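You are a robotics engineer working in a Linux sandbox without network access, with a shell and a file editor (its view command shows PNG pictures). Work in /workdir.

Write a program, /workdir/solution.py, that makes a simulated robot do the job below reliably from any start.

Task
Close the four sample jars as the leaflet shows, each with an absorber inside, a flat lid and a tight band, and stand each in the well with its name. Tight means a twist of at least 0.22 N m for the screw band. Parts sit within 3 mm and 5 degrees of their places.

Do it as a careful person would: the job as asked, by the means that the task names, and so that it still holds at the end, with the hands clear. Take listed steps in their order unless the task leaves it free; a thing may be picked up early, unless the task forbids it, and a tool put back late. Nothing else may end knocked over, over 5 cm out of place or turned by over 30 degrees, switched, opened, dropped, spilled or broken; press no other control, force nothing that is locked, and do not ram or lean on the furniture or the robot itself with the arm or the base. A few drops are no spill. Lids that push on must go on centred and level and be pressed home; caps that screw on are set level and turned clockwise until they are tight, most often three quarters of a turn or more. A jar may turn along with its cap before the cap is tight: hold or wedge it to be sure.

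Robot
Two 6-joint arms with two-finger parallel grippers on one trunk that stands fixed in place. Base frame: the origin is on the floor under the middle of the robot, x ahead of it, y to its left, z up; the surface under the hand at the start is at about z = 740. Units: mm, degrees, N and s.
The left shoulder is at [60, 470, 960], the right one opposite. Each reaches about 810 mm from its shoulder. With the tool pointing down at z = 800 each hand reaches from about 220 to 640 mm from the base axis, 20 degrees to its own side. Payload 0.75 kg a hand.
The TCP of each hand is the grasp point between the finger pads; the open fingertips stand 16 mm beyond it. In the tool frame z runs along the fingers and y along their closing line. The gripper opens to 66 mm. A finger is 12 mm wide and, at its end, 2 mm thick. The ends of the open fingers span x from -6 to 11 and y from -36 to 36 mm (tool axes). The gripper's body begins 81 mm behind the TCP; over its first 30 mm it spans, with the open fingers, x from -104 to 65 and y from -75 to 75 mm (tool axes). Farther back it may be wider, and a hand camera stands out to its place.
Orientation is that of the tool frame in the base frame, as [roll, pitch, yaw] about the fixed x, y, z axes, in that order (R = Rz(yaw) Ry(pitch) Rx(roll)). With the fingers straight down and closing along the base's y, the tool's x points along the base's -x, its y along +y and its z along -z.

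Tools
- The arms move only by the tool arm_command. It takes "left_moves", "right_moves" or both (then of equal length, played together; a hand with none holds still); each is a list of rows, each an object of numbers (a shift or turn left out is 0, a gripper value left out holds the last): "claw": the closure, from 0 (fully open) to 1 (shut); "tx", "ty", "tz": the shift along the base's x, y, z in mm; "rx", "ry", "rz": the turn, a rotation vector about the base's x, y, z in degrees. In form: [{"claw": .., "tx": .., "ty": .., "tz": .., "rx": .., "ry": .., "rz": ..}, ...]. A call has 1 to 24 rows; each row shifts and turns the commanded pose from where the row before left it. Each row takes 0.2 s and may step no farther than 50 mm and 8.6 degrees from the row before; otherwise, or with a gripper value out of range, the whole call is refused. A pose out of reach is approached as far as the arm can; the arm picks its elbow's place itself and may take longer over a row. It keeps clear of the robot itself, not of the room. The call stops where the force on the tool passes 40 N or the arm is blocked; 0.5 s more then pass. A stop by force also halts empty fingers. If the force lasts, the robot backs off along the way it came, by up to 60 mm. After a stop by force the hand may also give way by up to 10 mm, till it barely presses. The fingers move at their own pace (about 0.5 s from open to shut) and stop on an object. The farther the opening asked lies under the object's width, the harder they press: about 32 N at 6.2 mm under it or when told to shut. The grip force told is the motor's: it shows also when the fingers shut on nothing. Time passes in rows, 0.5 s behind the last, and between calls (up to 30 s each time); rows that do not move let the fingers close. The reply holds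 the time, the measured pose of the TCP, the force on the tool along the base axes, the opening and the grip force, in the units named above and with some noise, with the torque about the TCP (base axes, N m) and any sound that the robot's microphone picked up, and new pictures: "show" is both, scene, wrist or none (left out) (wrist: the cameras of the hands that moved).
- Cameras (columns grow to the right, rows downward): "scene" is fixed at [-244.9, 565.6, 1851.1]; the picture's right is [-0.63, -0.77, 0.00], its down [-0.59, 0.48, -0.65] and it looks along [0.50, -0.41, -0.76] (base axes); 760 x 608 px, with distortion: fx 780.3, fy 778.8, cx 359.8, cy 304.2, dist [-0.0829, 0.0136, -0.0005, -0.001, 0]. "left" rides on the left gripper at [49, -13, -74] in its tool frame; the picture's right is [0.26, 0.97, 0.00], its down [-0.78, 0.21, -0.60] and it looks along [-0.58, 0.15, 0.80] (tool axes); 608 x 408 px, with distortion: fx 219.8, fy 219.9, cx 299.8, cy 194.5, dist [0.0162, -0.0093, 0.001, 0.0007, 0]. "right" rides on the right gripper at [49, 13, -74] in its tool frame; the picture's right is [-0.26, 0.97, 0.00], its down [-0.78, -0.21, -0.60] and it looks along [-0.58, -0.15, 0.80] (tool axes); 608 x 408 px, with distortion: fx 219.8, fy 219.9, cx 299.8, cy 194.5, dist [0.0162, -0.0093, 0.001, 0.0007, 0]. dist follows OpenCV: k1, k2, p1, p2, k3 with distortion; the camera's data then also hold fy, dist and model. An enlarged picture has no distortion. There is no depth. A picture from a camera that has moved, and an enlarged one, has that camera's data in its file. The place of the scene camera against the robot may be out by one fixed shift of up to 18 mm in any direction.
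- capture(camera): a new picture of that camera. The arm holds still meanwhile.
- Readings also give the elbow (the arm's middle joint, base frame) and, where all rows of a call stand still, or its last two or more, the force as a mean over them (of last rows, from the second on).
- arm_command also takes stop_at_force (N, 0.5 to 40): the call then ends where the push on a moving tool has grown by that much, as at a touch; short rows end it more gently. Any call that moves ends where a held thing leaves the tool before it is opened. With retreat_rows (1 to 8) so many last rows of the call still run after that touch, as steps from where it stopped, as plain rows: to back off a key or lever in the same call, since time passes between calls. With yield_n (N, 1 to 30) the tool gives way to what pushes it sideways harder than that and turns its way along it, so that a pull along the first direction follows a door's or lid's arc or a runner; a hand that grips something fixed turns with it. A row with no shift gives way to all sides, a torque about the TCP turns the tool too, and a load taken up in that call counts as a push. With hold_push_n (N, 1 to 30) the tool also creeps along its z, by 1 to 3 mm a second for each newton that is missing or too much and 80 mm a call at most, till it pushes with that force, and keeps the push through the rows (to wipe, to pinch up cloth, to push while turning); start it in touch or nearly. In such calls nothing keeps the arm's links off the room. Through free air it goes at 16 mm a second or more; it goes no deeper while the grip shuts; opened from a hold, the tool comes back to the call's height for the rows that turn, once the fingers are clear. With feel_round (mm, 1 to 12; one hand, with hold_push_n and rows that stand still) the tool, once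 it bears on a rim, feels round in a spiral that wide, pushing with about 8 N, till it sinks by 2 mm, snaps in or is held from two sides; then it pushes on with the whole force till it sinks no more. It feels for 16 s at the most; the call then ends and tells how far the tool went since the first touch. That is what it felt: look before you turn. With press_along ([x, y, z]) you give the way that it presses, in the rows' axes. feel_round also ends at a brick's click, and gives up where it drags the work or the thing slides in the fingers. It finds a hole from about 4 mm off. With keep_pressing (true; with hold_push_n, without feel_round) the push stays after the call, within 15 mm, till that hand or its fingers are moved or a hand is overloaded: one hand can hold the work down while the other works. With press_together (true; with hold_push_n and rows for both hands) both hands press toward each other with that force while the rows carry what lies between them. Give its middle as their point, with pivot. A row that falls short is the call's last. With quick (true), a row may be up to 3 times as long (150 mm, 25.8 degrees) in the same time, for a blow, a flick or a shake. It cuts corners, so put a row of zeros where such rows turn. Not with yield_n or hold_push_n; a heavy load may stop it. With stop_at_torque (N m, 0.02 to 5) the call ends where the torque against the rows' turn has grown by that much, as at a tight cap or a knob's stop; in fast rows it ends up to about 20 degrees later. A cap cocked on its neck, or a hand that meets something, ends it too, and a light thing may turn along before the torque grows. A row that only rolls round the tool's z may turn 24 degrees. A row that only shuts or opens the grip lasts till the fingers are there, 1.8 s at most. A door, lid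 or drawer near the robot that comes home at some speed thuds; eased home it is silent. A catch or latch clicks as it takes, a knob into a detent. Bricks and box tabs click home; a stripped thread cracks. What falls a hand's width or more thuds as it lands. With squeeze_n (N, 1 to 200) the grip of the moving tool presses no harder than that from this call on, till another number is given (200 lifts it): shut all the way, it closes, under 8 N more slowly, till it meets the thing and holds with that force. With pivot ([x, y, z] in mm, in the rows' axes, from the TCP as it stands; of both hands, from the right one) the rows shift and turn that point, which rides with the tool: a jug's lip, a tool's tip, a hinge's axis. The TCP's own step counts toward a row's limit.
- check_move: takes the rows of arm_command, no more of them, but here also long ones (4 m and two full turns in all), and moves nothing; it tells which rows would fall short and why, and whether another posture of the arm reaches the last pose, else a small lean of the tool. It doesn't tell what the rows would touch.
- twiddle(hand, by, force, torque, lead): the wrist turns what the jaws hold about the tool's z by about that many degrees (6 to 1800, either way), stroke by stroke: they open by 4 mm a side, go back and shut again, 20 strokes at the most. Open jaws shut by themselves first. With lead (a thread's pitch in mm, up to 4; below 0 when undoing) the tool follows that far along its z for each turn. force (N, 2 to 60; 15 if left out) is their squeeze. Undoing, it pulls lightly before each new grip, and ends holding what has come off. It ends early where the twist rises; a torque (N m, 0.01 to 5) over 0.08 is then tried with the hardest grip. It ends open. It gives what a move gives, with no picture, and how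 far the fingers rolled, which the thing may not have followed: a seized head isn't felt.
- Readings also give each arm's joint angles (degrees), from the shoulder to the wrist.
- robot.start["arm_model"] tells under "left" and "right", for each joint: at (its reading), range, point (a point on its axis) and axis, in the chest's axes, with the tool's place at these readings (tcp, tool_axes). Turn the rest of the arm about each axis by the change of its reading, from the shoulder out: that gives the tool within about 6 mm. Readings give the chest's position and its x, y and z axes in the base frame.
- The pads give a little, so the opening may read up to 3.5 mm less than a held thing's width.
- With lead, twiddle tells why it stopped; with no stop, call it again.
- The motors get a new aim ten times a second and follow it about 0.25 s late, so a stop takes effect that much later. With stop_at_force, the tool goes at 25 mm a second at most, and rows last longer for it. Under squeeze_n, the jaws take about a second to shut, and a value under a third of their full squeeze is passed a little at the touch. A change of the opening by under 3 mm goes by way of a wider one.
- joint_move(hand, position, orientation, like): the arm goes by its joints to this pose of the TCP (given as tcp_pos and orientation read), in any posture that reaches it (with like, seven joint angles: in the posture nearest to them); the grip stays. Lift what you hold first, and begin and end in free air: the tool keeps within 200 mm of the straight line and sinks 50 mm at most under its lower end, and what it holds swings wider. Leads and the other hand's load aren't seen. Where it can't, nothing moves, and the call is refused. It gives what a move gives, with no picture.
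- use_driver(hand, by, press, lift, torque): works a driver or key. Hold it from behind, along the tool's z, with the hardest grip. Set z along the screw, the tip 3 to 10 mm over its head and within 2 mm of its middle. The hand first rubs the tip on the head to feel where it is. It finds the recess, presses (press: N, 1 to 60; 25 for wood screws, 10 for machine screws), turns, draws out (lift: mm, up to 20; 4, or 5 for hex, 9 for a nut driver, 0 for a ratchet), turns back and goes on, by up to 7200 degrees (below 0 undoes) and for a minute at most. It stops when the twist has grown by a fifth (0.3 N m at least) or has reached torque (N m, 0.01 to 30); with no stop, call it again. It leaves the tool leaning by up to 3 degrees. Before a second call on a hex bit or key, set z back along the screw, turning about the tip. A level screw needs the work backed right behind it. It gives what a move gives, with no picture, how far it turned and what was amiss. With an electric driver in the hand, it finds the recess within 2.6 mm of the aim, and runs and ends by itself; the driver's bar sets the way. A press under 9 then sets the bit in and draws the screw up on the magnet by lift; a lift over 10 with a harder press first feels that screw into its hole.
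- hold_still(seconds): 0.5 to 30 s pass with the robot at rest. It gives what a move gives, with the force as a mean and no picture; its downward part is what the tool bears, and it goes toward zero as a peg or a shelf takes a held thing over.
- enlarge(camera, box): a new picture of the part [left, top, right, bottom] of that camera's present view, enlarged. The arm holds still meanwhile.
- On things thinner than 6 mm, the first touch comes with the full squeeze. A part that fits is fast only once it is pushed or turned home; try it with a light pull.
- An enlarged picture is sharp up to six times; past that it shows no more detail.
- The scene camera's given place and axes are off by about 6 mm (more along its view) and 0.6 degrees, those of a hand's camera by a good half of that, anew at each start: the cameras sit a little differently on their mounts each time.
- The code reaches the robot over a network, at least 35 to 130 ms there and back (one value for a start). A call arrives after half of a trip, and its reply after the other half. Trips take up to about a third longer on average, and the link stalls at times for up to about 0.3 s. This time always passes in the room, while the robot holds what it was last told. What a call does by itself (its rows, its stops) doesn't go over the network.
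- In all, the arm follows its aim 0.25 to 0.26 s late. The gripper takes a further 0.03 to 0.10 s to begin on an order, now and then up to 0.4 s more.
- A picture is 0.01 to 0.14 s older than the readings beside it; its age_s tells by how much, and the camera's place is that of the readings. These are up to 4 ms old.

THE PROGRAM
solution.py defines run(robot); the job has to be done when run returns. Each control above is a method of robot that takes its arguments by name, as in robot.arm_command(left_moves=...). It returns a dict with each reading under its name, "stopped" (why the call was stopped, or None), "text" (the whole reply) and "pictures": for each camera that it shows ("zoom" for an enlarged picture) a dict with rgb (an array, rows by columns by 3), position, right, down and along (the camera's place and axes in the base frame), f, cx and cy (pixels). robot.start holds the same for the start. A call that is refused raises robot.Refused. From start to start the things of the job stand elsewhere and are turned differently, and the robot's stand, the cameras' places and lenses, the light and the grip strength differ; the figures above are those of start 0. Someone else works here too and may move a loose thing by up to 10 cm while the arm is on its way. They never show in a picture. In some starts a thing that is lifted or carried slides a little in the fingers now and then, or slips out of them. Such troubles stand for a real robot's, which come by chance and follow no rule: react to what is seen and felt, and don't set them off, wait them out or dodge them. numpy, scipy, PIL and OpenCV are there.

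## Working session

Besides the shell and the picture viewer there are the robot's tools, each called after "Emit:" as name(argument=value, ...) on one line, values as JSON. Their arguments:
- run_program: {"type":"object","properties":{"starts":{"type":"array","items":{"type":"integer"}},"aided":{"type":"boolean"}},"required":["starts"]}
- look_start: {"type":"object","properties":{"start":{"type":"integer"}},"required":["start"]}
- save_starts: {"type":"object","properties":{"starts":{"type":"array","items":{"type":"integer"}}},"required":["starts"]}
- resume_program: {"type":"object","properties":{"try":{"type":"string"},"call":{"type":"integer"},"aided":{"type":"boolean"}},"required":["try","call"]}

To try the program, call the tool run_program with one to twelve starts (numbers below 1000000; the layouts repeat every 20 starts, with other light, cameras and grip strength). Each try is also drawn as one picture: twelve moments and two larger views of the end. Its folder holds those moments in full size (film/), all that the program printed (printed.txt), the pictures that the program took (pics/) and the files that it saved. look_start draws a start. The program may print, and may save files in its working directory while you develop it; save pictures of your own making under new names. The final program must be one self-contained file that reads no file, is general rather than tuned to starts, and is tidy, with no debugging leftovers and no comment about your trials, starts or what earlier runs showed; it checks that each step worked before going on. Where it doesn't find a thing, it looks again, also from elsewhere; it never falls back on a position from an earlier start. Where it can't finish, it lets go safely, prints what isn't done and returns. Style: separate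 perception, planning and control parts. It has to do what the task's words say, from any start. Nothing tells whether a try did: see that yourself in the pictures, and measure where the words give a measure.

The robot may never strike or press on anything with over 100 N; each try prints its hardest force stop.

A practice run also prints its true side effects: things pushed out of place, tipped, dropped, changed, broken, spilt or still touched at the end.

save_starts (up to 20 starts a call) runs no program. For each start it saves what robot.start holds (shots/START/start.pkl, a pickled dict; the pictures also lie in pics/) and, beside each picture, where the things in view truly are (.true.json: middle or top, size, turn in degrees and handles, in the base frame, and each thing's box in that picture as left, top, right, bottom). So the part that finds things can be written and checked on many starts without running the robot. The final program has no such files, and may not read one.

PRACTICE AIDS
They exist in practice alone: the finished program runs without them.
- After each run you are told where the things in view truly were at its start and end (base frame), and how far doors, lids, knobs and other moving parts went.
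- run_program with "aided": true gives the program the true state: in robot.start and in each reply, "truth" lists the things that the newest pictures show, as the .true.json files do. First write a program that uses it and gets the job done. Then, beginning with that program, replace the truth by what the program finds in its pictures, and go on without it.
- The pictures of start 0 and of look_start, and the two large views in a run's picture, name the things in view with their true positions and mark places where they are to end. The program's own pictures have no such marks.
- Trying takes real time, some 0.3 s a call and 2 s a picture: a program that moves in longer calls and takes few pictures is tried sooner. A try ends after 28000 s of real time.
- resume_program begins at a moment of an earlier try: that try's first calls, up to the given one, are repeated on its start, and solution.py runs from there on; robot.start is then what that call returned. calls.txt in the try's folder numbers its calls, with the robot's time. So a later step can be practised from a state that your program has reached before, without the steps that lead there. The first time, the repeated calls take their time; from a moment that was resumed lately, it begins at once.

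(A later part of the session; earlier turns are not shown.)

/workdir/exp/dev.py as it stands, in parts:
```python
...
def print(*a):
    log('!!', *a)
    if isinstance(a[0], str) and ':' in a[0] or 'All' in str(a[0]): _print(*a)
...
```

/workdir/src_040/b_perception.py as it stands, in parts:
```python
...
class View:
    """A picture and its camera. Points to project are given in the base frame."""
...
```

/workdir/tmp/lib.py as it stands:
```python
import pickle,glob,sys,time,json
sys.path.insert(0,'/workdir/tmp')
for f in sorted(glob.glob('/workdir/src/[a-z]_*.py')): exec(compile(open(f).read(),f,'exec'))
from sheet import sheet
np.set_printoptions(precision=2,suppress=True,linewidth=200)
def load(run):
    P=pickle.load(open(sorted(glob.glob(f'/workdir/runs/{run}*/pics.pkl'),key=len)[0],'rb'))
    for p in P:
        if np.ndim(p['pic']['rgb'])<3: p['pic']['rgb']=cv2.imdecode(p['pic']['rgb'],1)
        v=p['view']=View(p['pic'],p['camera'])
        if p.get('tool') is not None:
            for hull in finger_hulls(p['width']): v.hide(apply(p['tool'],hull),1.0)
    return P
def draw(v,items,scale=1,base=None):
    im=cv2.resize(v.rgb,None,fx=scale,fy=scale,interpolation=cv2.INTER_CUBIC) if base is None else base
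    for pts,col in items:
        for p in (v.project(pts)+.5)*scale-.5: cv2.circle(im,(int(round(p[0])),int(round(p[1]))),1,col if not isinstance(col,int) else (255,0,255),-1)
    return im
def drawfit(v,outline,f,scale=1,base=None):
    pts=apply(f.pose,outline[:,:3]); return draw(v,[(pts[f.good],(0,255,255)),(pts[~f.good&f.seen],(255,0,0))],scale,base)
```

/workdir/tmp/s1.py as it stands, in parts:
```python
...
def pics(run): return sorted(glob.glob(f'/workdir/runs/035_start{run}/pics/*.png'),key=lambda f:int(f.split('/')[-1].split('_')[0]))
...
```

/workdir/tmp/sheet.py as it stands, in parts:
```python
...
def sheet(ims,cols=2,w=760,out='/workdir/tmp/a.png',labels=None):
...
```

Emit:
run_program(starts=[140,141,144,145,146,147,148,149,150,162,174,176], aided=true)

```text
start 140: the program ran to its end; ended at 2384 s after 1380 calls; force stops 0; side effects: none; picture: runs/042_start140/film.png
truly, at the start (base frame, mm): jar holder middle [535.0, 75.0, 753.0], turned 96.0 degrees; tomato jar middle [360.0, 454.0, 777.0], turned 110.0 degrees; small absorber sachet middle [559.0, 396.0, 760.0], turned -90.0 degrees; flat lid middle [454.0, -150.0, 766.0], turned -89.0 degrees; spinach jar middle [343.0, 174.0, 778.0], turned -78.0 degrees; small absorber sachet middle [559.0, 340.0, 760.0], turned -90.0 degrees; flat lid middle [543.0, -148.0, 766.0], turned -89.0 degrees; pumpkin jar middle [474.0, 341.0, 784.0], turned 26.0 degrees; small absorber sachet middle [559.0, 284.0, 760.0], turned -90.0 degrees; flat lid middle [544.0, -237.0, 766.0], turned -89.0 degrees; beet jar middle [365.0, 347.0, 784.0], turned 176.0 degrees; small absorber sachet middle [559.0, 228.0, 760.0], turned -90.0 degrees; flat lid middle [545.0, -326.0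, 766.0], turned -89.0 degrees; screw band middle [340.0, 67.0, 747.0], turned -33.0 degrees; screw band middle [428.0, -448.0, 747.0], turned 86.0 degrees; screw band middle [302.0, -384.0, 754.0], turned -71.0 degrees
truly, at the end (base frame, mm): jar holder middle [522.0, 65.0, 753.0], turned 92.0 degrees; tomato jar middle [470.0, 18.0, 779.0], turned -98.0 degrees; flat lid middle [559.0, 19.0, 807.0], turned -114.0 degrees; spinach jar middle [468.0, 109.0, 779.0], turned -68.0 degrees; flat lid middle [555.0, 111.0, 807.0], turned 49.0 degrees; pumpkin jar middle [558.0, 20.0, 779.0], turned -44.0 degrees; flat lid middle [467.0, 109.0, 807.0], turned -106.0 degrees; beet jar middle [555.0, 112.0, 779.0], turned -61.0 degrees; flat lid middle [471.0, 18.0, 807.0], turned -98.0 degrees; screw band middle [555.0, 112.0, 805.0], turned 23.0 degrees; screw band middle [558.0, 20.0, 805.0], turned 25.0 degrees; screw band middle [470.0, 18.0, 805.0], turned -22.0 degrees; screw band middle [468.0, 109.0, 805.0], turned 114.0 degrees; jar board middle [459.0, 312.0, 747.0], turned -90.0 degrees; lid board middle [455.0, -239.0, 752.0], turned -89.0 degrees
All four jars are closed and stand in their wells.

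start 141: the program ran to its end; ended at 2040 s after 1182 calls; force stops 0; side effects: none; picture: runs/042_start141/film.png
truly, at the start (base frame, mm): jar holder middle [411.0, 80.0, 753.0], turned 70.0 degrees; tomato jar middle [601.0, 176.0, 769.0], turned 54.0 degrees; flat lid middle [514.0, -170.0, 766.0], turned -88.0 degrees; spinach jar middle [422.0, 321.0, 784.0], turned -116.0 degrees; flat lid middle [603.0, -166.0, 766.0], turned -88.0 degrees; pumpkin jar middle [315.0, 340.0, 769.0], turned -98.0 degrees; flat lid middle [606.0, -255.0, 766.0], turned -88.0 degrees; beet jar middle [474.0, 520.0, 778.0], turned 27.0 degrees; small absorber sachet middle [604.0, 306.0, 760.0], turned -86.0 degrees; flat lid middle [610.0, -344.0, 766.0], turned -88.0 degrees; screw band middle [536.0, -300.0, 762.0], turned 95.0 degrees; screw band middle [595.0, -425.0, 747.0], turned 131.0 degrees; screw band middle [389.0, -173.0, 762.0], turned -165.0 degrees; screw band middle [309.0, -337.0, 747.0], turned 83.0 degrees; lid board middle [517.0, -259.0, 752.0], turned -88.0 degrees; jar board middle [499.0, 383.0, 747.0], turned -86.0 degrees
truly, at the end (base frame, mm): jar holder middle [399.0, 75.0, 753.0], turned 71.0 degrees; tomato jar middle [334.0, 49.0, 779.0], turned 25.0 degrees; flat lid middle [417.0, 20.0, 807.0], turned -83.0 degrees; spinach jar middle [363.0, 134.0, 779.0], turned -168.0 degrees; flat lid middle [447.0, 108.0, 807.0], turned -103.0 degrees; pumpkin jar middle [418.0, 20.0, 779.0], turned -174.0 degrees; flat lid middle [364.0, 134.0, 807.0], turned -95.0 degrees; beet jar middle [447.0, 108.0, 779.0], turned -118.0 degrees; flat lid middle [334.0, 49.0, 807.0], turned -57.0 degrees; screw band middle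 [363.0, 134.0, 805.0], turned 157.0 degrees; screw band middle [447.0, 108.0, 805.0], turned 96.0 degrees; screw band middle [418.0, 20.0, 805.0], turned 177.0 degrees; screw band middle [334.0, 49.0, 805.0], turned -29.0 degrees; jar board middle [498.0, 383.0, 747.0], turned -86.0 degrees; lid board middle [517.0, -259.0, 752.0], turned -88.0 degrees
Setback: the jar is no longer where it was.
All four jars are closed and stand in their wells.

start 144: the program ran to its end; ended at 2755 s after 1565 calls; force stops 0; side effects: none; picture: runs/042_start144/film.png
truly, at the start (base frame, mm): jar holder middle [548.0, 75.0, 753.0], turned -86.0 degrees; tomato jar middle [452.0, 343.0, 784.0], turned -174.0 degrees; small absorber sachet middle [613.0, 415.0, 760.0], turned -104.0 degrees; flat lid middle [434.0, -117.0, 766.0], turned -83.0 degrees; spinach jar middle [491.0, 511.0, 776.0], turned 76.0 degrees; small absorber sachet middle [599.0, 361.0, 760.0], turned -104.0 degrees; flat lid middle [523.0, -107.0, 766.0], turned -83.0 degrees; pumpkin jar middle [453.0, 218.0, 776.0], turned -90.0 degrees; small absorber sachet middle [585.0, 307.0, 760.0], turned -104.0 degrees; flat lid middle [533.0, -195.0, 766.0], turned -83.0 degrees; beet jar middle [345.0, 255.0, 778.0], turned -21.0 degrees; small absorber sachet middle [572.0, 253.0, 760.0], turned -104.0 degrees; flat lid middle [544.0, -283.0, 766.0], turned -83.0 degrees; screw band middle [666.0, -288.0, 747.0], turned 157.0 degrees; screw band middle [384.0, 59.0, 747.0], turned -108.0 degrees; screw band middle [442.0, -286.0, 762.0], turned 157.0 degrees
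truly, at the end (base frame, mm): jar holder middle [534.0, 66.0, 753.0], turned -86.0 degrees; tomato jar middle [581.0, 116.0, 779.0], turned 126.0 degrees; flat lid middle [500.0, 19.0, 807.0], turned -85.0 degrees; spinach jar middle [588.0, 24.0, 779.0], turned -170.0 degrees; flat lid middle [582.0, 116.0, 807.0], turned -132.0 degrees; pumpkin jar middle [494.0, 109.0, 779.0], turned -96.0 degrees; flat lid middle [494.0, 109.0, 807.0], turned -51.0 degrees; beet jar middle [500.0, 18.0, 779.0], turned 5.0 degrees; flat lid middle [588.0, 24.0, 807.0], turned -153.0 degrees; screw band middle [494.0, 109.0, 805.0], turned 147.0 degrees; screw band middle [581.0, 116.0, 805.0], turned -80.0 degrees; screw band middle [588.0, 24.0, 805.0], turned 128.0 degrees; screw band middle [500.0, 18.0, 805.0], turned -174.0 degrees; jar board middle [495.0, 359.0, 747.0], turned -104.0 degrees; lid board middle [445.0, -205.0, 752.0], turned -83.0 degrees
Setback: the band is no longer where it was.
Setback: the band on the spinach jar is not tight.
All four jars are closed and stand in their wells.

start 145: the program ran to its end; ended at 2045 s after 1228 calls; force stops 0; side effects: none; picture: runs/042_start145/film.png
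truly, at the start (base frame, mm): jar holder middle [536.0, 60.0, 753.0], turned -82.0 degrees; tomato jar middle [324.0, 123.0, 769.0], turned 172.0 degrees; small absorber sachet middle [590.0, 441.0, 760.0], turned -100.0 degrees; flat lid middle [486.0, -136.0, 766.0], turned -90.0 degrees; spinach jar middle [399.0, 238.0, 769.0], turned 176.0 degrees; small absorber sachet middle [581.0, 386.0, 760.0], turned -100.0 degrees; flat lid middle [575.0, -136.0, 766.0], turned -90.0 degrees; pumpkin jar middle [655.0, 409.0, 769.0], turned -81.0 degrees; small absorber sachet middle [571.0, 331.0, 760.0], turned -100.0 degrees; flat lid middle [575.0, -225.0, 766.0], turned -90.0 degrees; beet jar middle [365.0, 442.0, 784.0], turned 47.0 degrees; small absorber sachet middle [561.0, 276.0, 760.0], turned -100.0 degrees; flat lid middle [575.0, -314.0, 766.0], turned -90.0 degrees; screw band middle [394.0, -409.0, 747.0], turned -101.0 degrees; screw band middle [342.0, -16.0, 747.0], turned 148.0 degrees; screw band middle [309.0, -214.0, 747.0], turned -8.0 degrees
truly, at the end (base frame, mm): jar holder middle [524.0, 63.0, 753.0], turned -82.0 degrees; tomato jar middle [569.0, 116.0, 779.0], turned 132.0 degrees; flat lid middle [581.0, 24.0, 807.0], turned -103.0 degrees; spinach jar middle [581.0, 24.0, 779.0], turned 175.0 degrees; flat lid middle [570.0, 116.0, 807.0], turned -131.0 degrees; pumpkin jar middle [482.0, 104.0, 779.0], turned -149.0 degrees; flat lid middle [482.0, 104.0, 807.0], turned -79.0 degrees; beet jar middle [494.0, 13.0, 779.0], turned -37.0 degrees; flat lid middle [493.0, 13.0, 807.0], turned -70.0 degrees; screw band middle [482.0, 104.0, 805.0], turned -162.0 degrees; screw band middle [569.0, 116.0, 805.0], turned 25.0 degrees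; screw band middle [494.0, 13.0, 805.0], turned -9.0 degrees; screw band middle [581.0, 24.0, 805.0], turned 20.0 degrees; jar board middle [477.0, 376.0, 747.0], turned -100.0 degrees; lid board middle [486.0, -225.0, 752.0], turned -90.0 degrees
All four jars are closed and stand in their wells.

start 146: the program ran to its end; ended at 1992 s after 1159 calls; force stops 0; side effects: none; picture: runs/042_start146/film.png
truly, at the start (base frame, mm): jar holder middle [491.0, 45.0, 753.0], turned -8.0 degrees; tomato jar middle [337.0, 231.0, 769.0], turned 115.0 degrees; small absorber sachet middle [556.0, 475.0, 760.0], turned -77.0 degrees; flat lid middle [470.0, -132.0, 766.0], turned -90.0 degrees; spinach jar middle [476.0, 226.0, 777.0], turned 23.0 degrees; small absorber sachet middle [569.0, 421.0, 760.0], turned -77.0 degrees; flat lid middle [559.0, -132.0, 766.0], turned -90.0 degrees; pumpkin jar middle [486.0, 487.0, 784.0], turned 17.0 degrees; small absorber sachet middle [582.0, 366.0, 760.0], turned -77.0 degrees; flat lid middle [559.0, -221.0, 766.0], turned -90.0 degrees; beet jar middle [353.0, 336.0, 784.0], turned 89.0 degrees; small absorber sachet middle [595.0, 312.0, 760.0], turned -77.0 degrees; flat lid middle [559.0, -310.0, 766.0], turned -90.0 degrees; screw band middle [398.0, -392.0, 747.0], turned 164.0 degrees; screw band middle [574.0, -407.0, 747.0], turned -150.0 degrees; screw band middle [476.0, -243.0, 762.0], turned -104.0 degrees
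truly, at the end (base frame, mm): jar holder middle [477.0, 40.0, 753.0], turned -9.0 degrees; tomato jar middle [439.0, 98.0, 779.0], turned 71.0 degrees; small absorber sachet middle [556.0, 475.0, 760.0], turned -76.0 degrees; flat lid middle [425.0, 12.0, 807.0], turned -101.0 degrees; spinach jar middle [530.0, 84.0, 779.0], turned 44.0 degrees; flat lid middle [530.0, 85.0, 807.0], turned -113.0 degrees; pumpkin jar middle [426.0, 12.0, 779.0], turned -73.0 degrees; flat lid middle [516.0, -2.0, 807.0], turned -65.0 degrees; beet jar middle [516.0, -3.0, 779.0], turned 70.0 degrees; screw band middle [398.0, -392.0, 747.0], turned 164.0 degrees; screw band middle [516.0, -3.0, 805.0], turned -117.0 degrees; screw band middle [426.0, 12.0, 805.0], turned -101.0 degrees; screw band middle [530.0, 84.0, 805.0], turned -156.0 degrees; jar board middle [478.0, 370.0, 747.0], turned -76.0 degrees; lid board middle [470.0, -221.0, 752.0], turned -90.0 degrees
Setback: no sachet is to be had.
Not done: the tomato jar has no absorber.

start 147: the program ran to its end; ended at 2167 s after 1258 calls; force stops 0; side effects: none; picture: runs/042_start147/film.png
truly, at the start (base frame, mm): jar holder middle [483.0, 78.0, 753.0], turned -171.0 degrees; tomato jar middle [442.0, 497.0, 769.0], turned 153.0 degrees; small absorber sachet middle [563.0, 416.0, 760.0], turned -92.0 degrees; flat lid middle [520.0, -147.0, 766.0], turned -112.0 degrees; spinach jar middle [304.0, 452.0, 776.0], turned 113.0 degrees; small absorber sachet middle [561.0, 361.0, 760.0], turned -92.0 degrees; flat lid middle [603.0, -179.0, 766.0], turned -112.0 degrees; pumpkin jar middle [351.0, 299.0, 784.0], turned -57.0 degrees; small absorber sachet middle [559.0, 305.0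, 760.0], turned -92.0 degrees; flat lid middle [570.0, -262.0, 766.0], turned -112.0 degrees; beet jar middle [585.0, 534.0, 769.0], turned 146.0 degrees; small absorber sachet middle [557.0, 249.0, 760.0], turned -92.0 degrees; flat lid middle [537.0, -345.0, 766.0], turned -112.0 degrees; screw band middle [319.0, 59.0, 747.0], turned -129.0 degrees; screw band middle [323.0, -351.0, 747.0], turned -165.0 degrees; screw band middle [436.0, -325.0, 762.0], turned 7.0 degrees
truly, at the end (base frame, mm): jar holder middle [469.0, 76.0, 753.0], turned -171.0 degrees; tomato jar middle [522.0, 31.0, 779.0], turned 86.0 degrees; flat lid middle [418.0, 104.0, 807.0], turned -110.0 degrees; spinach jar middle [431.0, 17.0, 779.0], turned 90.0 degrees; flat lid middle [508.0, 119.0, 807.0], turned -143.0 degrees; pumpkin jar middle [508.0, 119.0, 779.0], turned -100.0 degrees; flat lid middle [522.0, 32.0, 807.0], turned -100.0 degrees; beet jar middle [417.0, 104.0, 779.0], turned 59.0 degrees; flat lid middle [431.0, 18.0, 807.0], turned -91.0 degrees; screw band middle [508.0, 119.0, 805.0], turned 137.0 degrees; screw band middle [522.0, 31.0, 805.0], turned 121.0 degrees; screw band middle [431.0, 17.0, 805.0], turned 21.0 degrees; screw band middle [417.0, 104.0, 805.0], turned -49.0 degrees; jar board middle [460.0, 337.0, 747.0], turned -92.0 degrees; lid board middle [487.0, -229.0, 752.0], turned -112.0 degrees
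All four jars are closed and stand in their wells.

start 148: the program ran to its end; ended at 2458 s after 1471 calls; force stops 0; side effects: none; picture: runs/042_start148/film.png
truly, at the start (base frame, mm): jar holder middle [543.0, 57.0, 753.0], turned -93.0 degrees; tomato jar middle [339.0, 82.0, 769.0], turned 70.0 degrees; small absorber sachet middle [615.0, 446.0, 760.0], turned -94.0 degrees; flat lid middle [448.0, -154.0, 766.0], turned -83.0 degrees; spinach jar middle [350.0, 438.0, 769.0], turned 48.0 degrees; small absorber sachet middle [611.0, 390.0, 760.0], turned -94.0 degrees; flat lid middle [536.0, -143.0, 766.0], turned -83.0 degrees; pumpkin jar middle [535.0, 477.0, 784.0], turned 126.0 degrees; small absorber sachet middle [607.0, 334.0, 760.0], turned -94.0 degrees; flat lid middle [547.0, -231.0, 766.0], turned -83.0 degrees; beet jar middle [462.0, 220.0, 769.0], turned -163.0 degrees; small absorber sachet middle [602.0, 278.0, 760.0], turned -94.0 degrees; flat lid middle [559.0, -319.0, 766.0], turned -83.0 degrees; screw band middle [663.0, -266.0, 747.0], turned -75.0 degrees; screw band middle [319.0, -20.0, 747.0], turned -179.0 degrees; screw band middle [339.0, -380.0, 757.0], turned -165.0 degrees
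truly, at the end (base frame, mm): jar holder middle [533.0, 56.0, 753.0], turned -94.0 degrees; tomato jar middle [588.0, 98.0, 779.0], turned 65.0 degrees; flat lid middle [493.0, 13.0, 807.0], turned -94.0 degrees; spinach jar middle [580.0, 6.0, 779.0], turned -33.0 degrees; flat lid middle [587.0, 99.0, 807.0], turned -138.0 degrees; pumpkin jar middle [500.0, 104.0, 779.0], turned 64.0 degrees; flat lid middle [500.0, 104.0, 807.0], turned -100.0 degrees; beet jar middle [493.0, 13.0, 779.0], turned -152.0 degrees; flat lid middle [581.0, 6.0, 807.0], turned -107.0 degrees; screw band middle [588.0, 98.0, 805.0], turned -105.0 degrees; screw band middle [500.0, 104.0, 805.0], turned 97.0 degrees; screw band middle [493.0, 13.0, 805.0], turned 6.0 degrees; screw band middle [580.0, 6.0, 805.0], turned 55.0 degrees; jar board middle [509.0, 370.0, 747.0], turned -94.0 degrees; lid board middle [459.0, -242.0, 752.0], turned -83.0 degrees
All four jars are closed and stand in their wells.

start 149: the program ran to its end; ended at 2276 s after 1330 calls; force stops 0; side effects: none; picture: runs/042_start149/film.png
truly, at the start (base frame, mm): jar holder middle [553.0, 84.0, 753.0], turned 0.0 degrees; tomato jar middle [377.0, 4.0, 769.0], turned -53.0 degrees; small absorber sachet middle [560.0, 471.0, 760.0], turned -91.0 degrees; flat lid middle [462.0, -172.0, 766.0], turned -85.0 degrees; spinach jar middle [472.0, 351.0, 784.0], turned -66.0 degrees; small absorber sachet middle [559.0, 415.0, 760.0], turned -91.0 degrees; flat lid middle [551.0, -164.0, 766.0], turned -85.0 degrees; pumpkin jar middle [616.0, 505.0, 777.0], turned -178.0 degrees; small absorber sachet middle [558.0, 359.0, 760.0], turned -91.0 degrees; flat lid middle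 [559.0, -252.0, 766.0], turned -85.0 degrees; beet jar middle [370.0, 301.0, 784.0], turned -35.0 degrees; small absorber sachet middle [557.0, 303.0, 760.0], turned -91.0 degrees; flat lid middle [567.0, -341.0, 766.0], turned -85.0 degrees; screw band middle [686.0, -239.0, 747.0], turned 156.0 degrees; screw band middle [309.0, -271.0, 755.0], turned -150.0 degrees; screw band middle [431.0, -308.0, 762.0], turned 58.0 degrees
truly, at the end (base frame, mm): jar holder middle [538.0, 72.0, 753.0], turned -1.0 degrees; tomato jar middle [492.0, 125.0, 779.0], turned -66.0 degrees; flat lid middle [490.0, 37.0, 807.0], turned -93.0 degrees; spinach jar middle [584.0, 122.0, 779.0], turned -120.0 degrees; flat lid middle [585.0, 122.0, 807.0], turned -35.0 degrees; pumpkin jar middle [490.0, 38.0, 779.0], turned 37.0 degrees; flat lid middle [492.0, 125.0, 807.0], turned -38.0 degrees; beet jar middle [582.0, 35.0, 779.0], turned -76.0 degrees; flat lid middle [581.0, 35.0, 807.0], turned -63.0 degrees; screw band middle [582.0, 35.0, 805.0], turned 169.0 degrees; screw band middle [584.0, 122.0, 805.0], turned 56.0 degrees; screw band middle [490.0, 38.0, 805.0], turned 56.0 degrees; screw band middle [492.0, 125.0, 805.0], turned -126.0 degrees; jar board middle [457.0, 389.0, 747.0], turned -91.0 degrees; lid board middle [470.0, -260.0, 752.0], turned -85.0 degrees
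All four jars are closed and stand in their wells.

start 150: the program ran to its end; ended at 2760 s after 1661 calls; force stops 0; side effects: none; picture: runs/042_start150/film.png
truly, at the start (base frame, mm): jar holder middle [546.0, 75.0, 753.0], turned -7.0 degrees; tomato jar middle [486.0, 297.0, 784.0], turned 95.0 degrees; small absorber sachet middle [575.0, 447.0, 760.0], turned -96.0 degrees; flat lid middle [506.0, -133.0, 766.0], turned -90.0 degrees; spinach jar middle [659.0, 442.0, 769.0], turned 5.0 degrees; small absorber sachet middle [569.0, 391.0, 760.0], turned -96.0 degrees; flat lid middle [595.0, -133.0, 766.0], turned -90.0 degrees; pumpkin jar middle [324.0, 166.0, 769.0], turned -115.0 degrees; small absorber sachet middle [563.0, 336.0, 760.0], turned -96.0 degrees; flat lid middle [596.0, -222.0, 766.0], turned -90.0 degrees; beet jar middle [347.0, 445.0, 784.0], turned 174.0 degrees; small absorber sachet middle [556.0, 280.0, 760.0], turned -96.0 degrees; flat lid middle [597.0, -311.0, 766.0], turned -90.0 degrees; screw band middle [362.0, -300.0, 758.0], turned -79.0 degrees; screw band middle [345.0, -11.0, 747.0], turned 4.0 degrees; screw band middle [311.0, -105.0, 747.0], turned 96.0 degrees
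truly, at the end (base frame, mm): jar holder middle [535.0, 61.0, 753.0], turned -10.0 degrees; tomato jar middle [498.0, 120.0, 779.0], turned 28.0 degrees; flat lid middle [483.0, 34.0, 807.0], turned -82.0 degrees; spinach jar middle [589.0, 105.0, 779.0], turned -60.0 degrees; flat lid middle [589.0, 105.0, 807.0], turned -51.0 degrees; pumpkin jar middle [483.0, 35.0, 779.0], turned -153.0 degrees; flat lid middle [499.0, 120.0, 807.0], turned -131.0 degrees; beet jar middle [573.0, 18.0, 779.0], turned 85.0 degrees; flat lid middle [573.0, 19.0, 807.0], turned -68.0 degrees; screw band middle [573.0, 18.0, 805.0], turned 106.0 degrees; screw band middle [589.0, 105.0, 805.0], turned 65.0 degrees; screw band middle [498.0, 120.0, 805.0], turned -5.0 degrees; screw band middle [483.0, 35.0, 805.0], turned 176.0 degrees; jar board middle [466.0, 375.0, 747.0], turned -96.0 degrees; lid board middle [507.0, -222.0, 752.0], turned -90.0 degrees
Setback: the lid does not sit level on the tomato jar.
All four jars are closed and stand in their wells.

start 162: the program ran to its end; ended at 1935 s after 1132 calls; force stops 0; side effects: none; picture: runs/042_start162/film.png
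truly, at the start (base frame, mm): jar holder middle [473.0, 66.0, 753.0], turned 91.0 degrees; tomato jar middle [461.0, 210.0, 776.0], turned -142.0 degrees; small absorber sachet middle [586.0, 439.0, 760.0], turned -90.0 degrees; flat lid middle [492.0, -154.0, 766.0], turned -88.0 degrees; spinach jar middle [524.0, 375.0, 784.0], turned -136.0 degrees; small absorber sachet middle [586.0, 383.0, 760.0], turned -90.0 degrees; flat lid middle [581.0, -151.0, 766.0], turned -88.0 degrees; pumpkin jar middle [666.0, 388.0, 769.0], turned 124.0 degrees; small absorber sachet middle [586.0, 327.0, 760.0], turned -90.0 degrees; flat lid middle [583.0, -240.0, 766.0], turned -88.0 degrees; beet jar middle [316.0, 362.0, 769.0], turned -5.0 degrees; small absorber sachet middle [586.0, 271.0, 760.0], turned -90.0 degrees; flat lid middle [586.0, -329.0, 766.0], turned -88.0 degrees; screw band middle [395.0, -115.0, 762.0], turned -108.0 degrees; screw band middle [454.0, -378.0, 762.0], turned -94.0 degrees; screw band middle [308.0, -263.0, 747.0], turned 6.0 degrees
truly, at the end (base frame, mm): jar holder middle [462.0, 67.0, 753.0], turned 92.0 degrees; tomato jar middle [411.0, 20.0, 779.0], turned -127.0 degrees; flat lid middle [411.0, 21.0, 807.0], turned -76.0 degrees; spinach jar middle [408.0, 110.0, 779.0], turned -165.0 degrees; small absorber sachet middle [586.0, 383.0, 760.0], turned -90.0 degrees; flat lid middle [495.0, 116.0, 807.0], turned -44.0 degrees; pumpkin jar middle [499.0, 23.0, 779.0], turned 48.0 degrees; flat lid middle [583.0, -240.0, 766.0], turned -88.0 degrees; beet jar middle [495.0, 115.0, 779.0], turned -52.0 degrees; flat lid middle [499.0, 24.0, 807.0], turned -73.0 degrees; screw band middle [411.0, 20.0, 805.0], turned -115.0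 degrees; screw band middle [495.0, 115.0, 805.0], turned 20.0 degrees; screw band middle [308.0, -263.0, 747.0], turned 6.0 degrees; screw band middle [499.0, 23.0, 805.0], turned -93.0 degrees; jar board middle [486.0, 355.0, 747.0], turned -90.0 degrees; lid board middle [494.0, -243.0, 752.0], turned -88.0 degrees
Setback: the jar is no longer where it was.
Setback: no sachet is to be had.
Not done: the spinach jar has no absorber.

start 174: the program ran to its end; ended at 2117 s after 1268 calls; force stops 0; side effects: none; picture: runs/042_start174/film.png
truly, at the start (base frame, mm): jar holder middle [497.0, 82.0, 753.0], turned -97.0 degrees; tomato jar middle [505.0, 357.0, 784.0], turned 2.0 degrees; small absorber sachet middle [605.0, 429.0, 760.0], turned -88.0 degrees; flat lid middle [449.0, -164.0, 766.0], turned -74.0 degrees; spinach jar middle [501.0, 431.0, 784.0], turned 8.0 degrees; small absorber sachet middle [607.0, 373.0, 760.0], turned -88.0 degrees; pumpkin jar middle [341.0, 119.0, 769.0], turned 88.0 degrees; small absorber sachet middle [609.0, 317.0, 760.0], turned -88.0 degrees; flat lid middle [559.0, -225.0, 766.0], turned -74.0 degrees; beet jar middle [410.0, 423.0, 784.0], turned 40.0 degrees; small absorber sachet middle [611.0, 261.0, 760.0], turned -88.0 degrees; flat lid middle [583.0, -311.0, 766.0], turned -74.0 degrees; screw band middle [353.0, -388.0, 756.0], turned 32.0 degrees; screw band middle [329.0, -18.0, 747.0], turned 133.0 degrees; screw band middle [337.0, -289.0, 759.0], turned -23.0 degrees; screw band middle [531.0, -413.0, 747.0], turned 62.0 degrees
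truly, at the end (base frame, mm): jar holder middle [484.0, 71.0, 753.0], turned -98.0 degrees; tomato jar middle [542.0, 109.0, 779.0], turned -58.0 degrees; flat lid middle [441.0, 31.0, 807.0], turned -73.0 degrees; spinach jar middle [528.0, 18.0, 779.0], turned -17.0 degrees; flat lid middle [542.0, 108.0, 807.0], turned -135.0 degrees; pumpkin jar middle [455.0, 121.0, 779.0], turned 61.0 degrees; flat lid middle [528.0, 18.0, 807.0], turned -59.0 degrees; beet jar middle [441.0, 31.0, 779.0], turned -29.0 degrees; flat lid middle [455.0, 121.0, 807.0], turned -11.0 degrees; screw band middle [441.0, 31.0, 805.0], turned 155.0 degrees; screw band middle [542.0, 109.0, 805.0], turned 11.0 degrees; screw band middle [455.0, 121.0, 805.0], turned 157.0 degrees; screw band middle [528.0, 18.0, 805.0], turned 27.0 degrees; jar board middle [507.0, 341.0, 747.0], turned -88.0 degrees; lid board middle [473.0, -249.0, 752.0], turned -74.0 degrees
Setback: the band is no longer where it was.
All four jars are closed and stand in their wells.

start 176: the program ran to its end; ended at 2032 s after 1213 calls; force stops 0; side effects: none; picture: runs/042_start176/film.png
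truly, at the start (base frame, mm): jar holder middle [507.0, 38.0, 753.0], turned -91.0 degrees; tomato jar middle [431.0, 208.0, 776.0], turned 158.0 degrees; small absorber sachet middle [586.0, 439.0, 760.0], turned -90.0 degrees; flat lid middle [443.0, -166.0, 766.0], turned -75.0 degrees; spinach jar middle [511.0, 497.0, 777.0], turned -140.0 degrees; small absorber sachet middle [586.0, 383.0, 760.0], turned -90.0 degrees; flat lid middle [529.0, -143.0, 766.0], turned -75.0 degrees; pumpkin jar middle [669.0, 380.0, 769.0], turned -60.0 degrees; small absorber sachet middle [586.0, 327.0, 760.0], turned -90.0 degrees; flat lid middle [553.0, -228.0, 766.0], turned -75.0 degrees; beet jar middle [308.0, 423.0, 769.0], turned -168.0 degrees; small absorber sachet middle [586.0, 271.0, 760.0], turned -90.0 degrees; flat lid middle [577.0, -314.0, 766.0], turned -75.0 degrees; screw band middle [347.0, -258.0, 762.0], turned -86.0 degrees; screw band middle [317.0, -114.0, 747.0], turned -40.0 degrees; screw band middle [320.0, -365.0, 747.0], turned 38.0 degrees
truly, at the end (base frame, mm): jar holder middle [496.0, 39.0, 753.0], turned -91.0 degrees; tomato jar middle [548.0, 84.0, 779.0], turned -173.0 degrees; flat lid middle [458.0, -5.0, 807.0], turned -84.0 degrees; spinach jar middle [546.0, -8.0, 779.0], turned 36.0 degrees; flat lid middle [549.0, 84.0, 807.0], turned -104.0 degrees; pumpkin jar middle [460.0, 86.0, 779.0], turned -78.0 degrees; flat lid middle [460.0, 86.0, 807.0], turned -74.0 degrees; beet jar middle [458.0, -5.0, 779.0], turned 123.0 degrees; flat lid middle [546.0, -8.0, 807.0], turned -52.0 degrees; screw band middle [458.0, -5.0, 805.0], turned -76.0 degrees; screw band middle [548.0, 84.0, 805.0], turned -135.0 degrees; screw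 band middle [546.0, -8.0, 805.0], turned -111.0 degrees; screw band middle [460.0, 86.0, 805.0], turned 174.0 degrees; jar board middle [486.0, 356.0, 747.0], turned -90.0 degrees; lid board middle [467.0, -252.0, 752.0], turned -75.0 degrees
Setback: the band is no longer where it was.
All four jars are closed and stand in their wells.
```

```bash
cd /workdir; for s in 146 162; do echo "#### $s"; awk '/^survey/{f=1} f&&/sachet/{print} /===== fetch/{exit}' runs/042_start$s/o.txt | head; awk '/===== add_sachet/{f=1} /===== add_lid/{exit} f' runs/042_start$s/o.txt | grep -v "trim\|slid to\|holder\|grip" | cut -c1-170 | tail -60; done
```

```text
#### 146
    ('sachet', None, array([378.5, 266.4, 768. ]), 'tilt', 0.0, 'q', 0.8) 
    ('sachet', None, array([602.2, 311.8, 768. ]), 'tilt', 0.0, 'q', 0.8) 
    ('sachet', None, array([588.9, 366.4, 768. ]), 'tilt', 0.0, 'q', 0.8) 
    ('sachet', None, array([572.3, 422. , 768. ]), 'tilt', 0.0, 'q', 0.8) 
    ('sachet', None, array([560.1, 473.9, 768. ]), 'tilt', 0.0, 'q', 0.8) 
    ('sachet', None, array([ 540.1, -319.7,  768. ]), 'tilt', 0.0, 'q', 0.8) 
    ('sachet', None, array([ 539.5, -230.5,  768. ]), 'tilt', 0.0, 'q', 0.8)
  refit ('band', None, array([ 473.6, -245.8,  762.2]), 'tilt', 21.0, 'q', 0.63) moved [ 0.8  2.4 -1.2] TRUE ([476.0, -243.0, 762.0], -104.0, 0)
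  refit None moved None TRUE ([398.0, -392.0, 747.0], 164.0, 0)
  refit None moved None TRUE ([574.0, -407.0, 747.0], -150.0, 0)
survey 
    ('band', None, array([537.1, 495.5, 763.8]), 'tilt', 17.7, 'q', 0.75) 
    ('band', None, array([ 481.3, -244.8,  767.2]), 'tilt', 0.0, 'q', 0.98) 
    ('band', None, array([ 580.5, -409.4,  751.9]), 'tilt', 0.0, 'q', 0.97) 
    ('band', None, array([ 388.2, -140.6,  768.8]), 'tilt', 0.0, 'q', 0.98) 
    ('band', None, array([ 401.8, -393.3,  753.1]), 'tilt', 0.0, 'q', 0.98) 
    ('lid', None, array([ 564.2, -312.3,  767.1]), 'tilt', 0.0, 'q', 1.0) 
    ('lid', None, array([ 563.7, -222.4,  767.5]), 'tilt', 0.0, 'q', 1.0) 
    ('lid', None, array([ 567.7, -131.8,  768.5]), 'tilt', 0.0, 'q', 0.95) 
    ('lid', None, array([ 476.7, -133.1,  767.7]), 'tilt', 0.0, 'q', 1.0) 
    ('sachet', None, array([601.8, 312.5, 768. ]), 'tilt', 0.0, 'q', 0.8) 
    ('sachet', None, array([588. , 366.9, 768. ]), 'tilt', 0.0, 'q', 0.8) 
    ('sachet', None, array([563.5, 476.8, 768. ]), 'tilt', 0.0, 'q', 0.8) 
    ('sachet', None, array([575. , 421.1, 768. ]), 'tilt', 0.0, 'q', 0.8)
pic 147 t=959 call=535 add_sachet/choose/inspect
  near None TRUE ([556.0, 475.0, 760.0], -76.0, 90)
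pic 148 t=960 call=537 add_sachet/choose/inspect
  near None TRUE ([556.0, 475.0, 760.0], -76.0, 90)
pic 149 t=963 call=539 add_sachet/choose/inspect
  near None TRUE ([556.0, 475.0, 760.0], -76.0, 90)
pic 150 t=966 call=541 add_sachet/choose/inspect
  refit None moved None TRUE ([476.0, -243.0, 762.0], -104.0, 0)
  refit None moved None TRUE ([476.0, -243.0, 762.0], -104.0, 0)
  refit None moved None TRUE ([476.0, -243.0, 762.0], -104.0, 0)
  refit None moved None TRUE ([476.0, -243.0, 762.0], -104.0, 0)
  refit None moved None TRUE ([476.0, -243.0, 762.0], -104.0, 0)
  refit None moved None TRUE ([476.0, -243.0, 762.0], -104.0, 0)
pic 151 t=971 call=543 add_sachet/choose/inspect
  near None TRUE ([556.0, 475.0, 760.0], -76.0, 90)
pic 152 t=973 call=545 add_sachet/choose/inspect
  near None TRUE ([556.0, 475.0, 760.0], -76.0, 90)
pic 153 t=976 call=547 add_sachet/choose/inspect
  near None TRUE ([556.0, 475.0, 760.0], -76.0, 90)
pic 154 t=979 call=549 add_sachet/choose/inspect
  refit None moved None TRUE ([476.0, -243.0, 762.0], -104.0, 0)
  refit None moved None TRUE ([476.0, -243.0, 762.0], -104.0, 0)
  refit None moved None TRUE ([476.0, -243.0, 762.0], -104.0, 0)
  refit None moved None TRUE ([476.0, -243.0, 762.0], -104.0, 0)
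  refit None moved None TRUE ([476.0, -243.0, 762.0], -104.0, 0)
  refit None moved None TRUE ([476.0, -243.0, 762.0], -104.0, 0)
pic 155 t=984 call=551 add_sachet/choose/inspect
  near None TRUE ([556.0, 475.0, 760.0], -76.0, 90)
pic 156 t=986 call=553 add_sachet/choose/inspect
  near None TRUE ([556.0, 475.0, 760.0], -76.0, 90)
pic 157 t=988 call=555 add_sachet/choose/inspect
  near None TRUE ([556.0, 475.0, 760.0], -76.0, 90)
pic 158 t=991 call=557 add_sachet/choose/inspect
  refit None moved None TRUE ([476.0, -243.0, 762.0], -104.0, 0)
  refit None moved None TRUE ([476.0, -243.0, 762.0], -104.0, 0)
  refit None moved None TRUE ([476.0, -243.0, 762.0], -104.0, 0)
  refit None moved None TRUE ([476.0, -243.0, 762.0], -104.0, 0)
  refit None moved None TRUE ([476.0, -243.0, 762.0], -104.0, 0)
  refit None moved None TRUE ([476.0, -243.0, 762.0], -104.0, 0)
pic 159 t=997 call=559 add_sachet/choose/inspect
  near ('sachet', None, array([563.6, 476.6, 768. ]), 'tilt', 0.0, 'q', 0.8) TRUE ([556.0, 475.0, 760.0], -76.0, 90)
!! Setback: no sachet is to be had.
===== <lambda> [] call 561 real 981 cpu 143
#### 162
    ('sachet', None, array([584.3, 273. , 768. ]), 'tilt', 0.0, 'q', 0.8) 
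    ('sachet', None, array([583.9, 329.7, 768. ]), 'tilt', 0.0, 'q', 0.8) 
    ('sachet', None, array([583.7, 387.3, 768. ]), 'tilt', 0.0, 'q', 0.8) 
    ('sachet', None, array([582.5, 441.7, 768. ]), 'tilt', 0.0, 'q', 0.8) 
    ('sachet', None, array([ 570.3, -328.8,  768. ]), 'tilt', 0.0, 'q', 0.8)
  refit None moved None TRUE ([454.0, -378.0, 762.0], -94.0, 0)
  refit None moved None TRUE ([454.0, -378.0, 762.0], -94.0, 0)
  refit None moved None TRUE ([454.0, -378.0, 762.0], -94.0, 0)
survey 
    ('band', None, array([ 399.9, -114. ,  766.8]), 'tilt', 0.0, 'q', 0.99) 
    ('band', None, array([ 314. , -261.9,  752.9]), 'tilt', 0.0, 'q', 0.92) 
    ('band', None, array([ 464.1, -377.4,  768.3]), 'tilt', 0.0, 'q', 0.98) 
    ('band', None, array([ 508.2, -249.9,  768. ]), 'tilt', 0.0, 'q', 0.97) 
    ('lid', None, array([ 497.9, -152.1,  767.4]), 'tilt', 0.0, 'q', 1.0) 
    ('lid', None, array([ 594. , -325. ,  767.1]), 'tilt', 0.0, 'q', 1.0) 
    ('lid', None, array([575.4, 380.4, 768.1]), 'tilt', 0.0, 'q', 0.72) 
    ('lid', None, array([ 588.3, -150.1,  768.6]), 'tilt', 0.0, 'q', 0.97) 
    ('lid', None, array([ 591.1, -237.9,  768.6]), 'tilt', 0.0, 'q', 1.0) 
    ('sachet', None, array([587. , 275.3, 768. ]), 'tilt', 0.0, 'q', 0.8) 
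    ('sachet', None, array([584.6, 440.6, 768. ]), 'tilt', 0.0, 'q', 0.8) 
    ('sachet', None, array([588. , 385.9, 768. ]), 'tilt', 0.0, 'q', 0.8) 
    ('sachet', None, array([586.1, 330.3, 768. ]), 'tilt', 0.0, 'q', 0.8)
pic 134 t=872 call=492 add_sachet/choose/inspect
  near None TRUE ([586.0, 383.0, 760.0], -90.0, 90)
pic 135 t=873 call=494 add_sachet/choose/inspect
  near None TRUE ([586.0, 383.0, 760.0], -90.0, 90)
pic 136 t=876 call=496 add_sachet/choose/inspect
  near None TRUE ([586.0, 383.0, 760.0], -90.0, 90)
pic 137 t=879 call=498 add_sachet/choose/inspect
  refit None moved None TRUE ([395.0, -115.0, 762.0], -108.0, 0)
  refit None moved None TRUE ([395.0, -115.0, 762.0], -108.0, 0)
  refit None moved None TRUE ([395.0, -115.0, 762.0], -108.0, 0)
  refit None moved None TRUE ([395.0, -115.0, 762.0], -108.0, 0)
  refit None moved None TRUE ([395.0, -115.0, 762.0], -108.0, 0)
  refit None moved None TRUE ([395.0, -115.0, 762.0], -108.0, 0)
pic 138 t=884 call=500 add_sachet/choose/inspect
  near None TRUE ([586.0, 383.0, 760.0], -90.0, 90)
pic 139 t=886 call=502 add_sachet/choose/inspect
  near None TRUE ([586.0, 383.0, 760.0], -90.0, 90)
pic 140 t=890 call=504 add_sachet/choose/inspect
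  near None TRUE ([586.0, 383.0, 760.0], -90.0, 90)
pic 141 t=893 call=506 add_sachet/choose/inspect
  refit None moved None TRUE ([395.0, -115.0, 762.0], -108.0, 0)
  refit None moved None TRUE ([395.0, -115.0, 762.0], -108.0, 0)
  refit None moved None TRUE ([395.0, -115.0, 762.0], -108.0, 0)
  refit None moved None TRUE ([395.0, -115.0, 762.0], -108.0, 0)
  refit None moved None TRUE ([395.0, -115.0, 762.0], -108.0, 0)
  refit None moved None TRUE ([395.0, -115.0, 762.0], -108.0, 0)
pic 142 t=899 call=508 add_sachet/choose/inspect
  near None TRUE ([586.0, 383.0, 760.0], -90.0, 90)
pic 143 t=901 call=510 add_sachet/choose/inspect
  near None TRUE ([586.0, 383.0, 760.0], -90.0, 90)
pic 144 t=905 call=512 add_sachet/choose/inspect
  near None TRUE ([586.0, 383.0, 760.0], -90.0, 90)
pic 145 t=908 call=514 add_sachet/choose/inspect
  refit None moved None TRUE ([395.0, -115.0, 762.0], -108.0, 0)
  refit None moved None TRUE ([395.0, -115.0, 762.0], -108.0, 0)
  refit None moved None TRUE ([395.0, -115.0, 762.0], -108.0, 0)
  refit None moved None TRUE ([395.0, -115.0, 762.0], -108.0, 0)
  refit None moved None TRUE ([395.0, -115.0, 762.0], -108.0, 0)
  refit None moved None TRUE ([395.0, -115.0, 762.0], -108.0, 0)
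pic 146 t=914 call=516 add_sachet/choose/inspect
  near ('sachet', None, array([588.2, 386.4, 768. ]), 'tilt', 0.0, 'q', 0.8) TRUE ([586.0, 383.0, 760.0], -90.0, 90)
!! Setback: no sachet is to be had.
===== <lambda> [] call 518 real 921 cpu 137
```

```bash
cd /workdir/tmp; grep -n "def plan_grasp" -A48 ../src/d_planning.py; cat > t58.py <<'E'
from lib import *
ims=[]
for run,idx in (('042_start146',(147,148,149,150,159)),('042_start162',(134,135,136,137,146))):
  P=pickle.load(open(f'/workdir/runs/{run}/pics.pkl','rb'))
  for i in idx:
    p=P[i]; p['pic']['rgb']=cv2.imdecode(p['pic']['rgb'],1); v=View(p['pic'],p['camera']); ims.append(v.rgb); print(i,p['target'],p['camera'][:3,3])
sheet(ims,5,380)
E
python t58.py; grep -n "add_sachet" ../runs/042_start146/o.txt | cut -c1-100| head -70 | tail -45;
```

```text
190:def plan_grasp(body, relief, thing, goal, steep=False):
191-    """The best grasp of a thing from which it can be let go at goal."""
192-    grip, hand, best = GRIPS[thing.kind], hand_points(GRIPS[thing.kind].opening), (np.inf, None)
193-    back, sideways = hover_height(thing) * thing.axis, 0.3 if thing.tilt > 14 else 0.05
194-    for lean in sorted(STEEP_LEANS if steep and thing.kind == "jar" else grip.leans, key=abs):
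195-        later = 0 if thing.kind == "sachet" else (lean / 30) ** 2 + max(0, -8 - lean) / 12
196-        if later < best[0]:
197-            later += plan_release(body, relief, thing.at(inv(grasp_pose(thing, 180, lean)) @ thing.pose), goal)[0]
198-        for heading in ([180] if thing.kind == "sachet" else range(0, 360, 15)) if later < best[0] else []:
199-            T = grasp_pose(thing, heading, lean)
200-            points = apply(T, hand)
201-            cost = later + relief.crowding(np.vstack([points, points + back / 2, points + back])) + (T[2, 1] / sideways) ** 2
202-            if cost < best[0] and cost + strain(body, T) < best[0] and can_leave(body, T, back):
203-                best = cost + strain(body, T), T
204-    return best
205-
206-
207-def upright_over(body, point, spin):
208-    """The tool pose at point with the fingers straight down, turned by spin from the arm's own heading."""
209-    return pose(point, tool_axes(bearing(body, point) + spin))
210-
211-
212-def plan_nudge(body, thing, seat):
213-    """How to stand the open fingers round a lid or band that lies off its seat, and the way that it should go.
214-
215-    Gives the upright tool pose, with the closing line along that way; None if the thing lies too far off:
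216-    a lid then hangs in the jar's mouth, a band round its neck."""
217-    downhill = 30 if thing.kind == "lid" else -30  # a lid must go toward its low side, a band toward its high side
218-    way = unit((seat - thing.position + downhill * thing.axis) * [1, 1, 0])
219-    reach = np.r_[(thing.hull() - seat) @ way, -LID_PROFILE[0][0], LID_PROFILE[0][0]]
220-    if np.ptp(reach) > OPEN - 3 or thing.tilt > 20 or (thing.kind == "lid" and thing.apart(seat) > 4.5):
221-        return None, way
222-    tips = thing.position[2] - thing.radius * np.sin(np.radians(thing.tilt)) - 7.0
223-    centre = np.r_[(seat + way * (reach.min() + reach.max()) / 2)[:2], min(tips, seat[2] - 7.0) + TIP_Z]
224-    return upright_over(body, centre, (azimuth(way) - bearing(body, centre)) % 180 - 90), way
225-
226-
227-def corridor(table, holder, place, margin):
228-    """The cells that the holder sweeps on its way to place."""
229-    return table.hull(np.vstack([holder_corners(holder, margin), holder_corners(place, margin)]))
230-
231-
232-def in_the_way(table, holder, place, things):
233-    """The things that the holder would meet, or that would be hard to grasp beside it afterwards."""
234-    swept = corridor(table, holder, place, 0.0) | corridor(table, shifted(holder, 0.3 * (place - holder)[:3, 3]), place, 16.0)
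235-    return [thing for thing in things if thing.kind != "sachet" and swept[table.cells(thing.hull())].any()]
236-
237-
238-def reach_cost(bodies, holder):
147 [601.77 312.53 768.  ] [509.98 281.1  919.32]
148 [601.77 312.53 768.  ] [509.45 280.8  919.3 ]
149 [601.77 312.53 768.  ] [506.19 332.02 919.32]
150 [601.77 312.53 768.  ] [ 487.06  326.66 1066.15]
159 [563.51 476.81 768.  ] [472.04 442.38 919.  ]
134 [587.02 275.29 768.  ] [490.36 264.68 918.26]
135 [587.02 275.29 768.  ] [490.27 263.17 918.47]
136 [587.02 275.29 768.  ] [495.65 312.18 918.64]
137 [587.02 275.29 768.  ] [ 473.5   296.89 1066.69]
146 [587.96 385.93 768.  ] [489.55 373.78 919.55]
338:pic 80 t=679 call=393 add_sachet/choose/inspect
340:pic 81 t=682 call=395 add_sachet/choose/inspect
347:pic 82 t=687 call=397 add_sachet/choose/inspect
349:pic 83 t=688 call=399 add_sachet/choose/inspect
351:pic 84 t=691 call=401 add_sachet/choose/inspect
353:pic 85 t=694 call=403 add_sachet/choose/inspect
360:pic 86 t=699 call=405 add_sachet/choose/inspect
362:pic 87 t=701 call=407 add_sachet/choose/inspect
364:pic 88 t=704 call=409 add_sachet/choose/inspect
366:pic 89 t=706 call=411 add_sachet/choose/inspect
373:pic 90 t=715 call=414 add_sachet/choose/inspect
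375:pic 91 t=718 call=416 add_sachet/choose/inspect
377:pic 92 t=722 call=418 add_sachet/choose/inspect
379:pic 93 t=725 call=420 add_sachet/choose/inspect
384:pic 94 t=733 call=423 add_sachet/choose/survey
385:pic 95 t=736 call=425 add_sachet/choose/survey
386:pic 96 t=739 call=427 add_sachet/choose/survey
387:pic 97 t=742 call=429 add_sachet/choose/survey
388:pic 98 t=744 call=431 add_sachet/choose/survey
434:pic 99 t=756 call=433 add_sachet/choose/inspect
436:pic 100 t=757 call=435 add_sachet/choose/inspect
438:pic 101 t=760 call=437 add_sachet/choose/inspect
440:pic 102 t=763 call=439 add_sachet/choose/inspect
447:pic 103 t=768 call=441 add_sachet/choose/inspect
449:pic 104 t=770 call=443 add_sachet/choose/inspect
451:pic 105 t=773 call=445 add_sachet/choose/inspect
453:pic 106 t=776 call=447 add_sachet/choose/inspect
460:pic 107 t=781 call=449 add_sachet/choose/inspect
462:pic 108 t=783 call=451 add_sachet/choose/inspect
464:pic 109 t=786 call=453 add_sachet/choose/inspect
466:pic 110 t=789 call=455 add_sachet/choose/inspect
473:pic 111 t=797 call=458 add_sachet/choose/inspect
475:pic 112 t=800 call=460 add_sachet/choose/inspect
477:pic 113 t=802 call=462 add_sachet/choose/inspect
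479:pic 114 t=805 call=464 add_sachet/choose/inspect
484:pic 115 t=814 call=467 add_sachet/choose/inspect
486:pic 116 t=818 call=469 add_sachet/choose/survey
487:pic 117 t=821 call=471 add_sachet/choose/survey
488:pic 118 t=824 call=473 add_sachet/choose/survey
489:pic 119 t=827 call=475 add_sachet/choose/survey
490:pic 120 t=829 call=477 add_sachet/choose/survey
491:pic 121 t=834 call=480 add_sachet/choose/survey
492:pic 122 t=837 call=482 add_sachet/choose/survey
493:pic 123 t=840 call=484 add_sachet/choose/survey
494:pic 124 t=843 call=486 add_sachet/choose/survey
```

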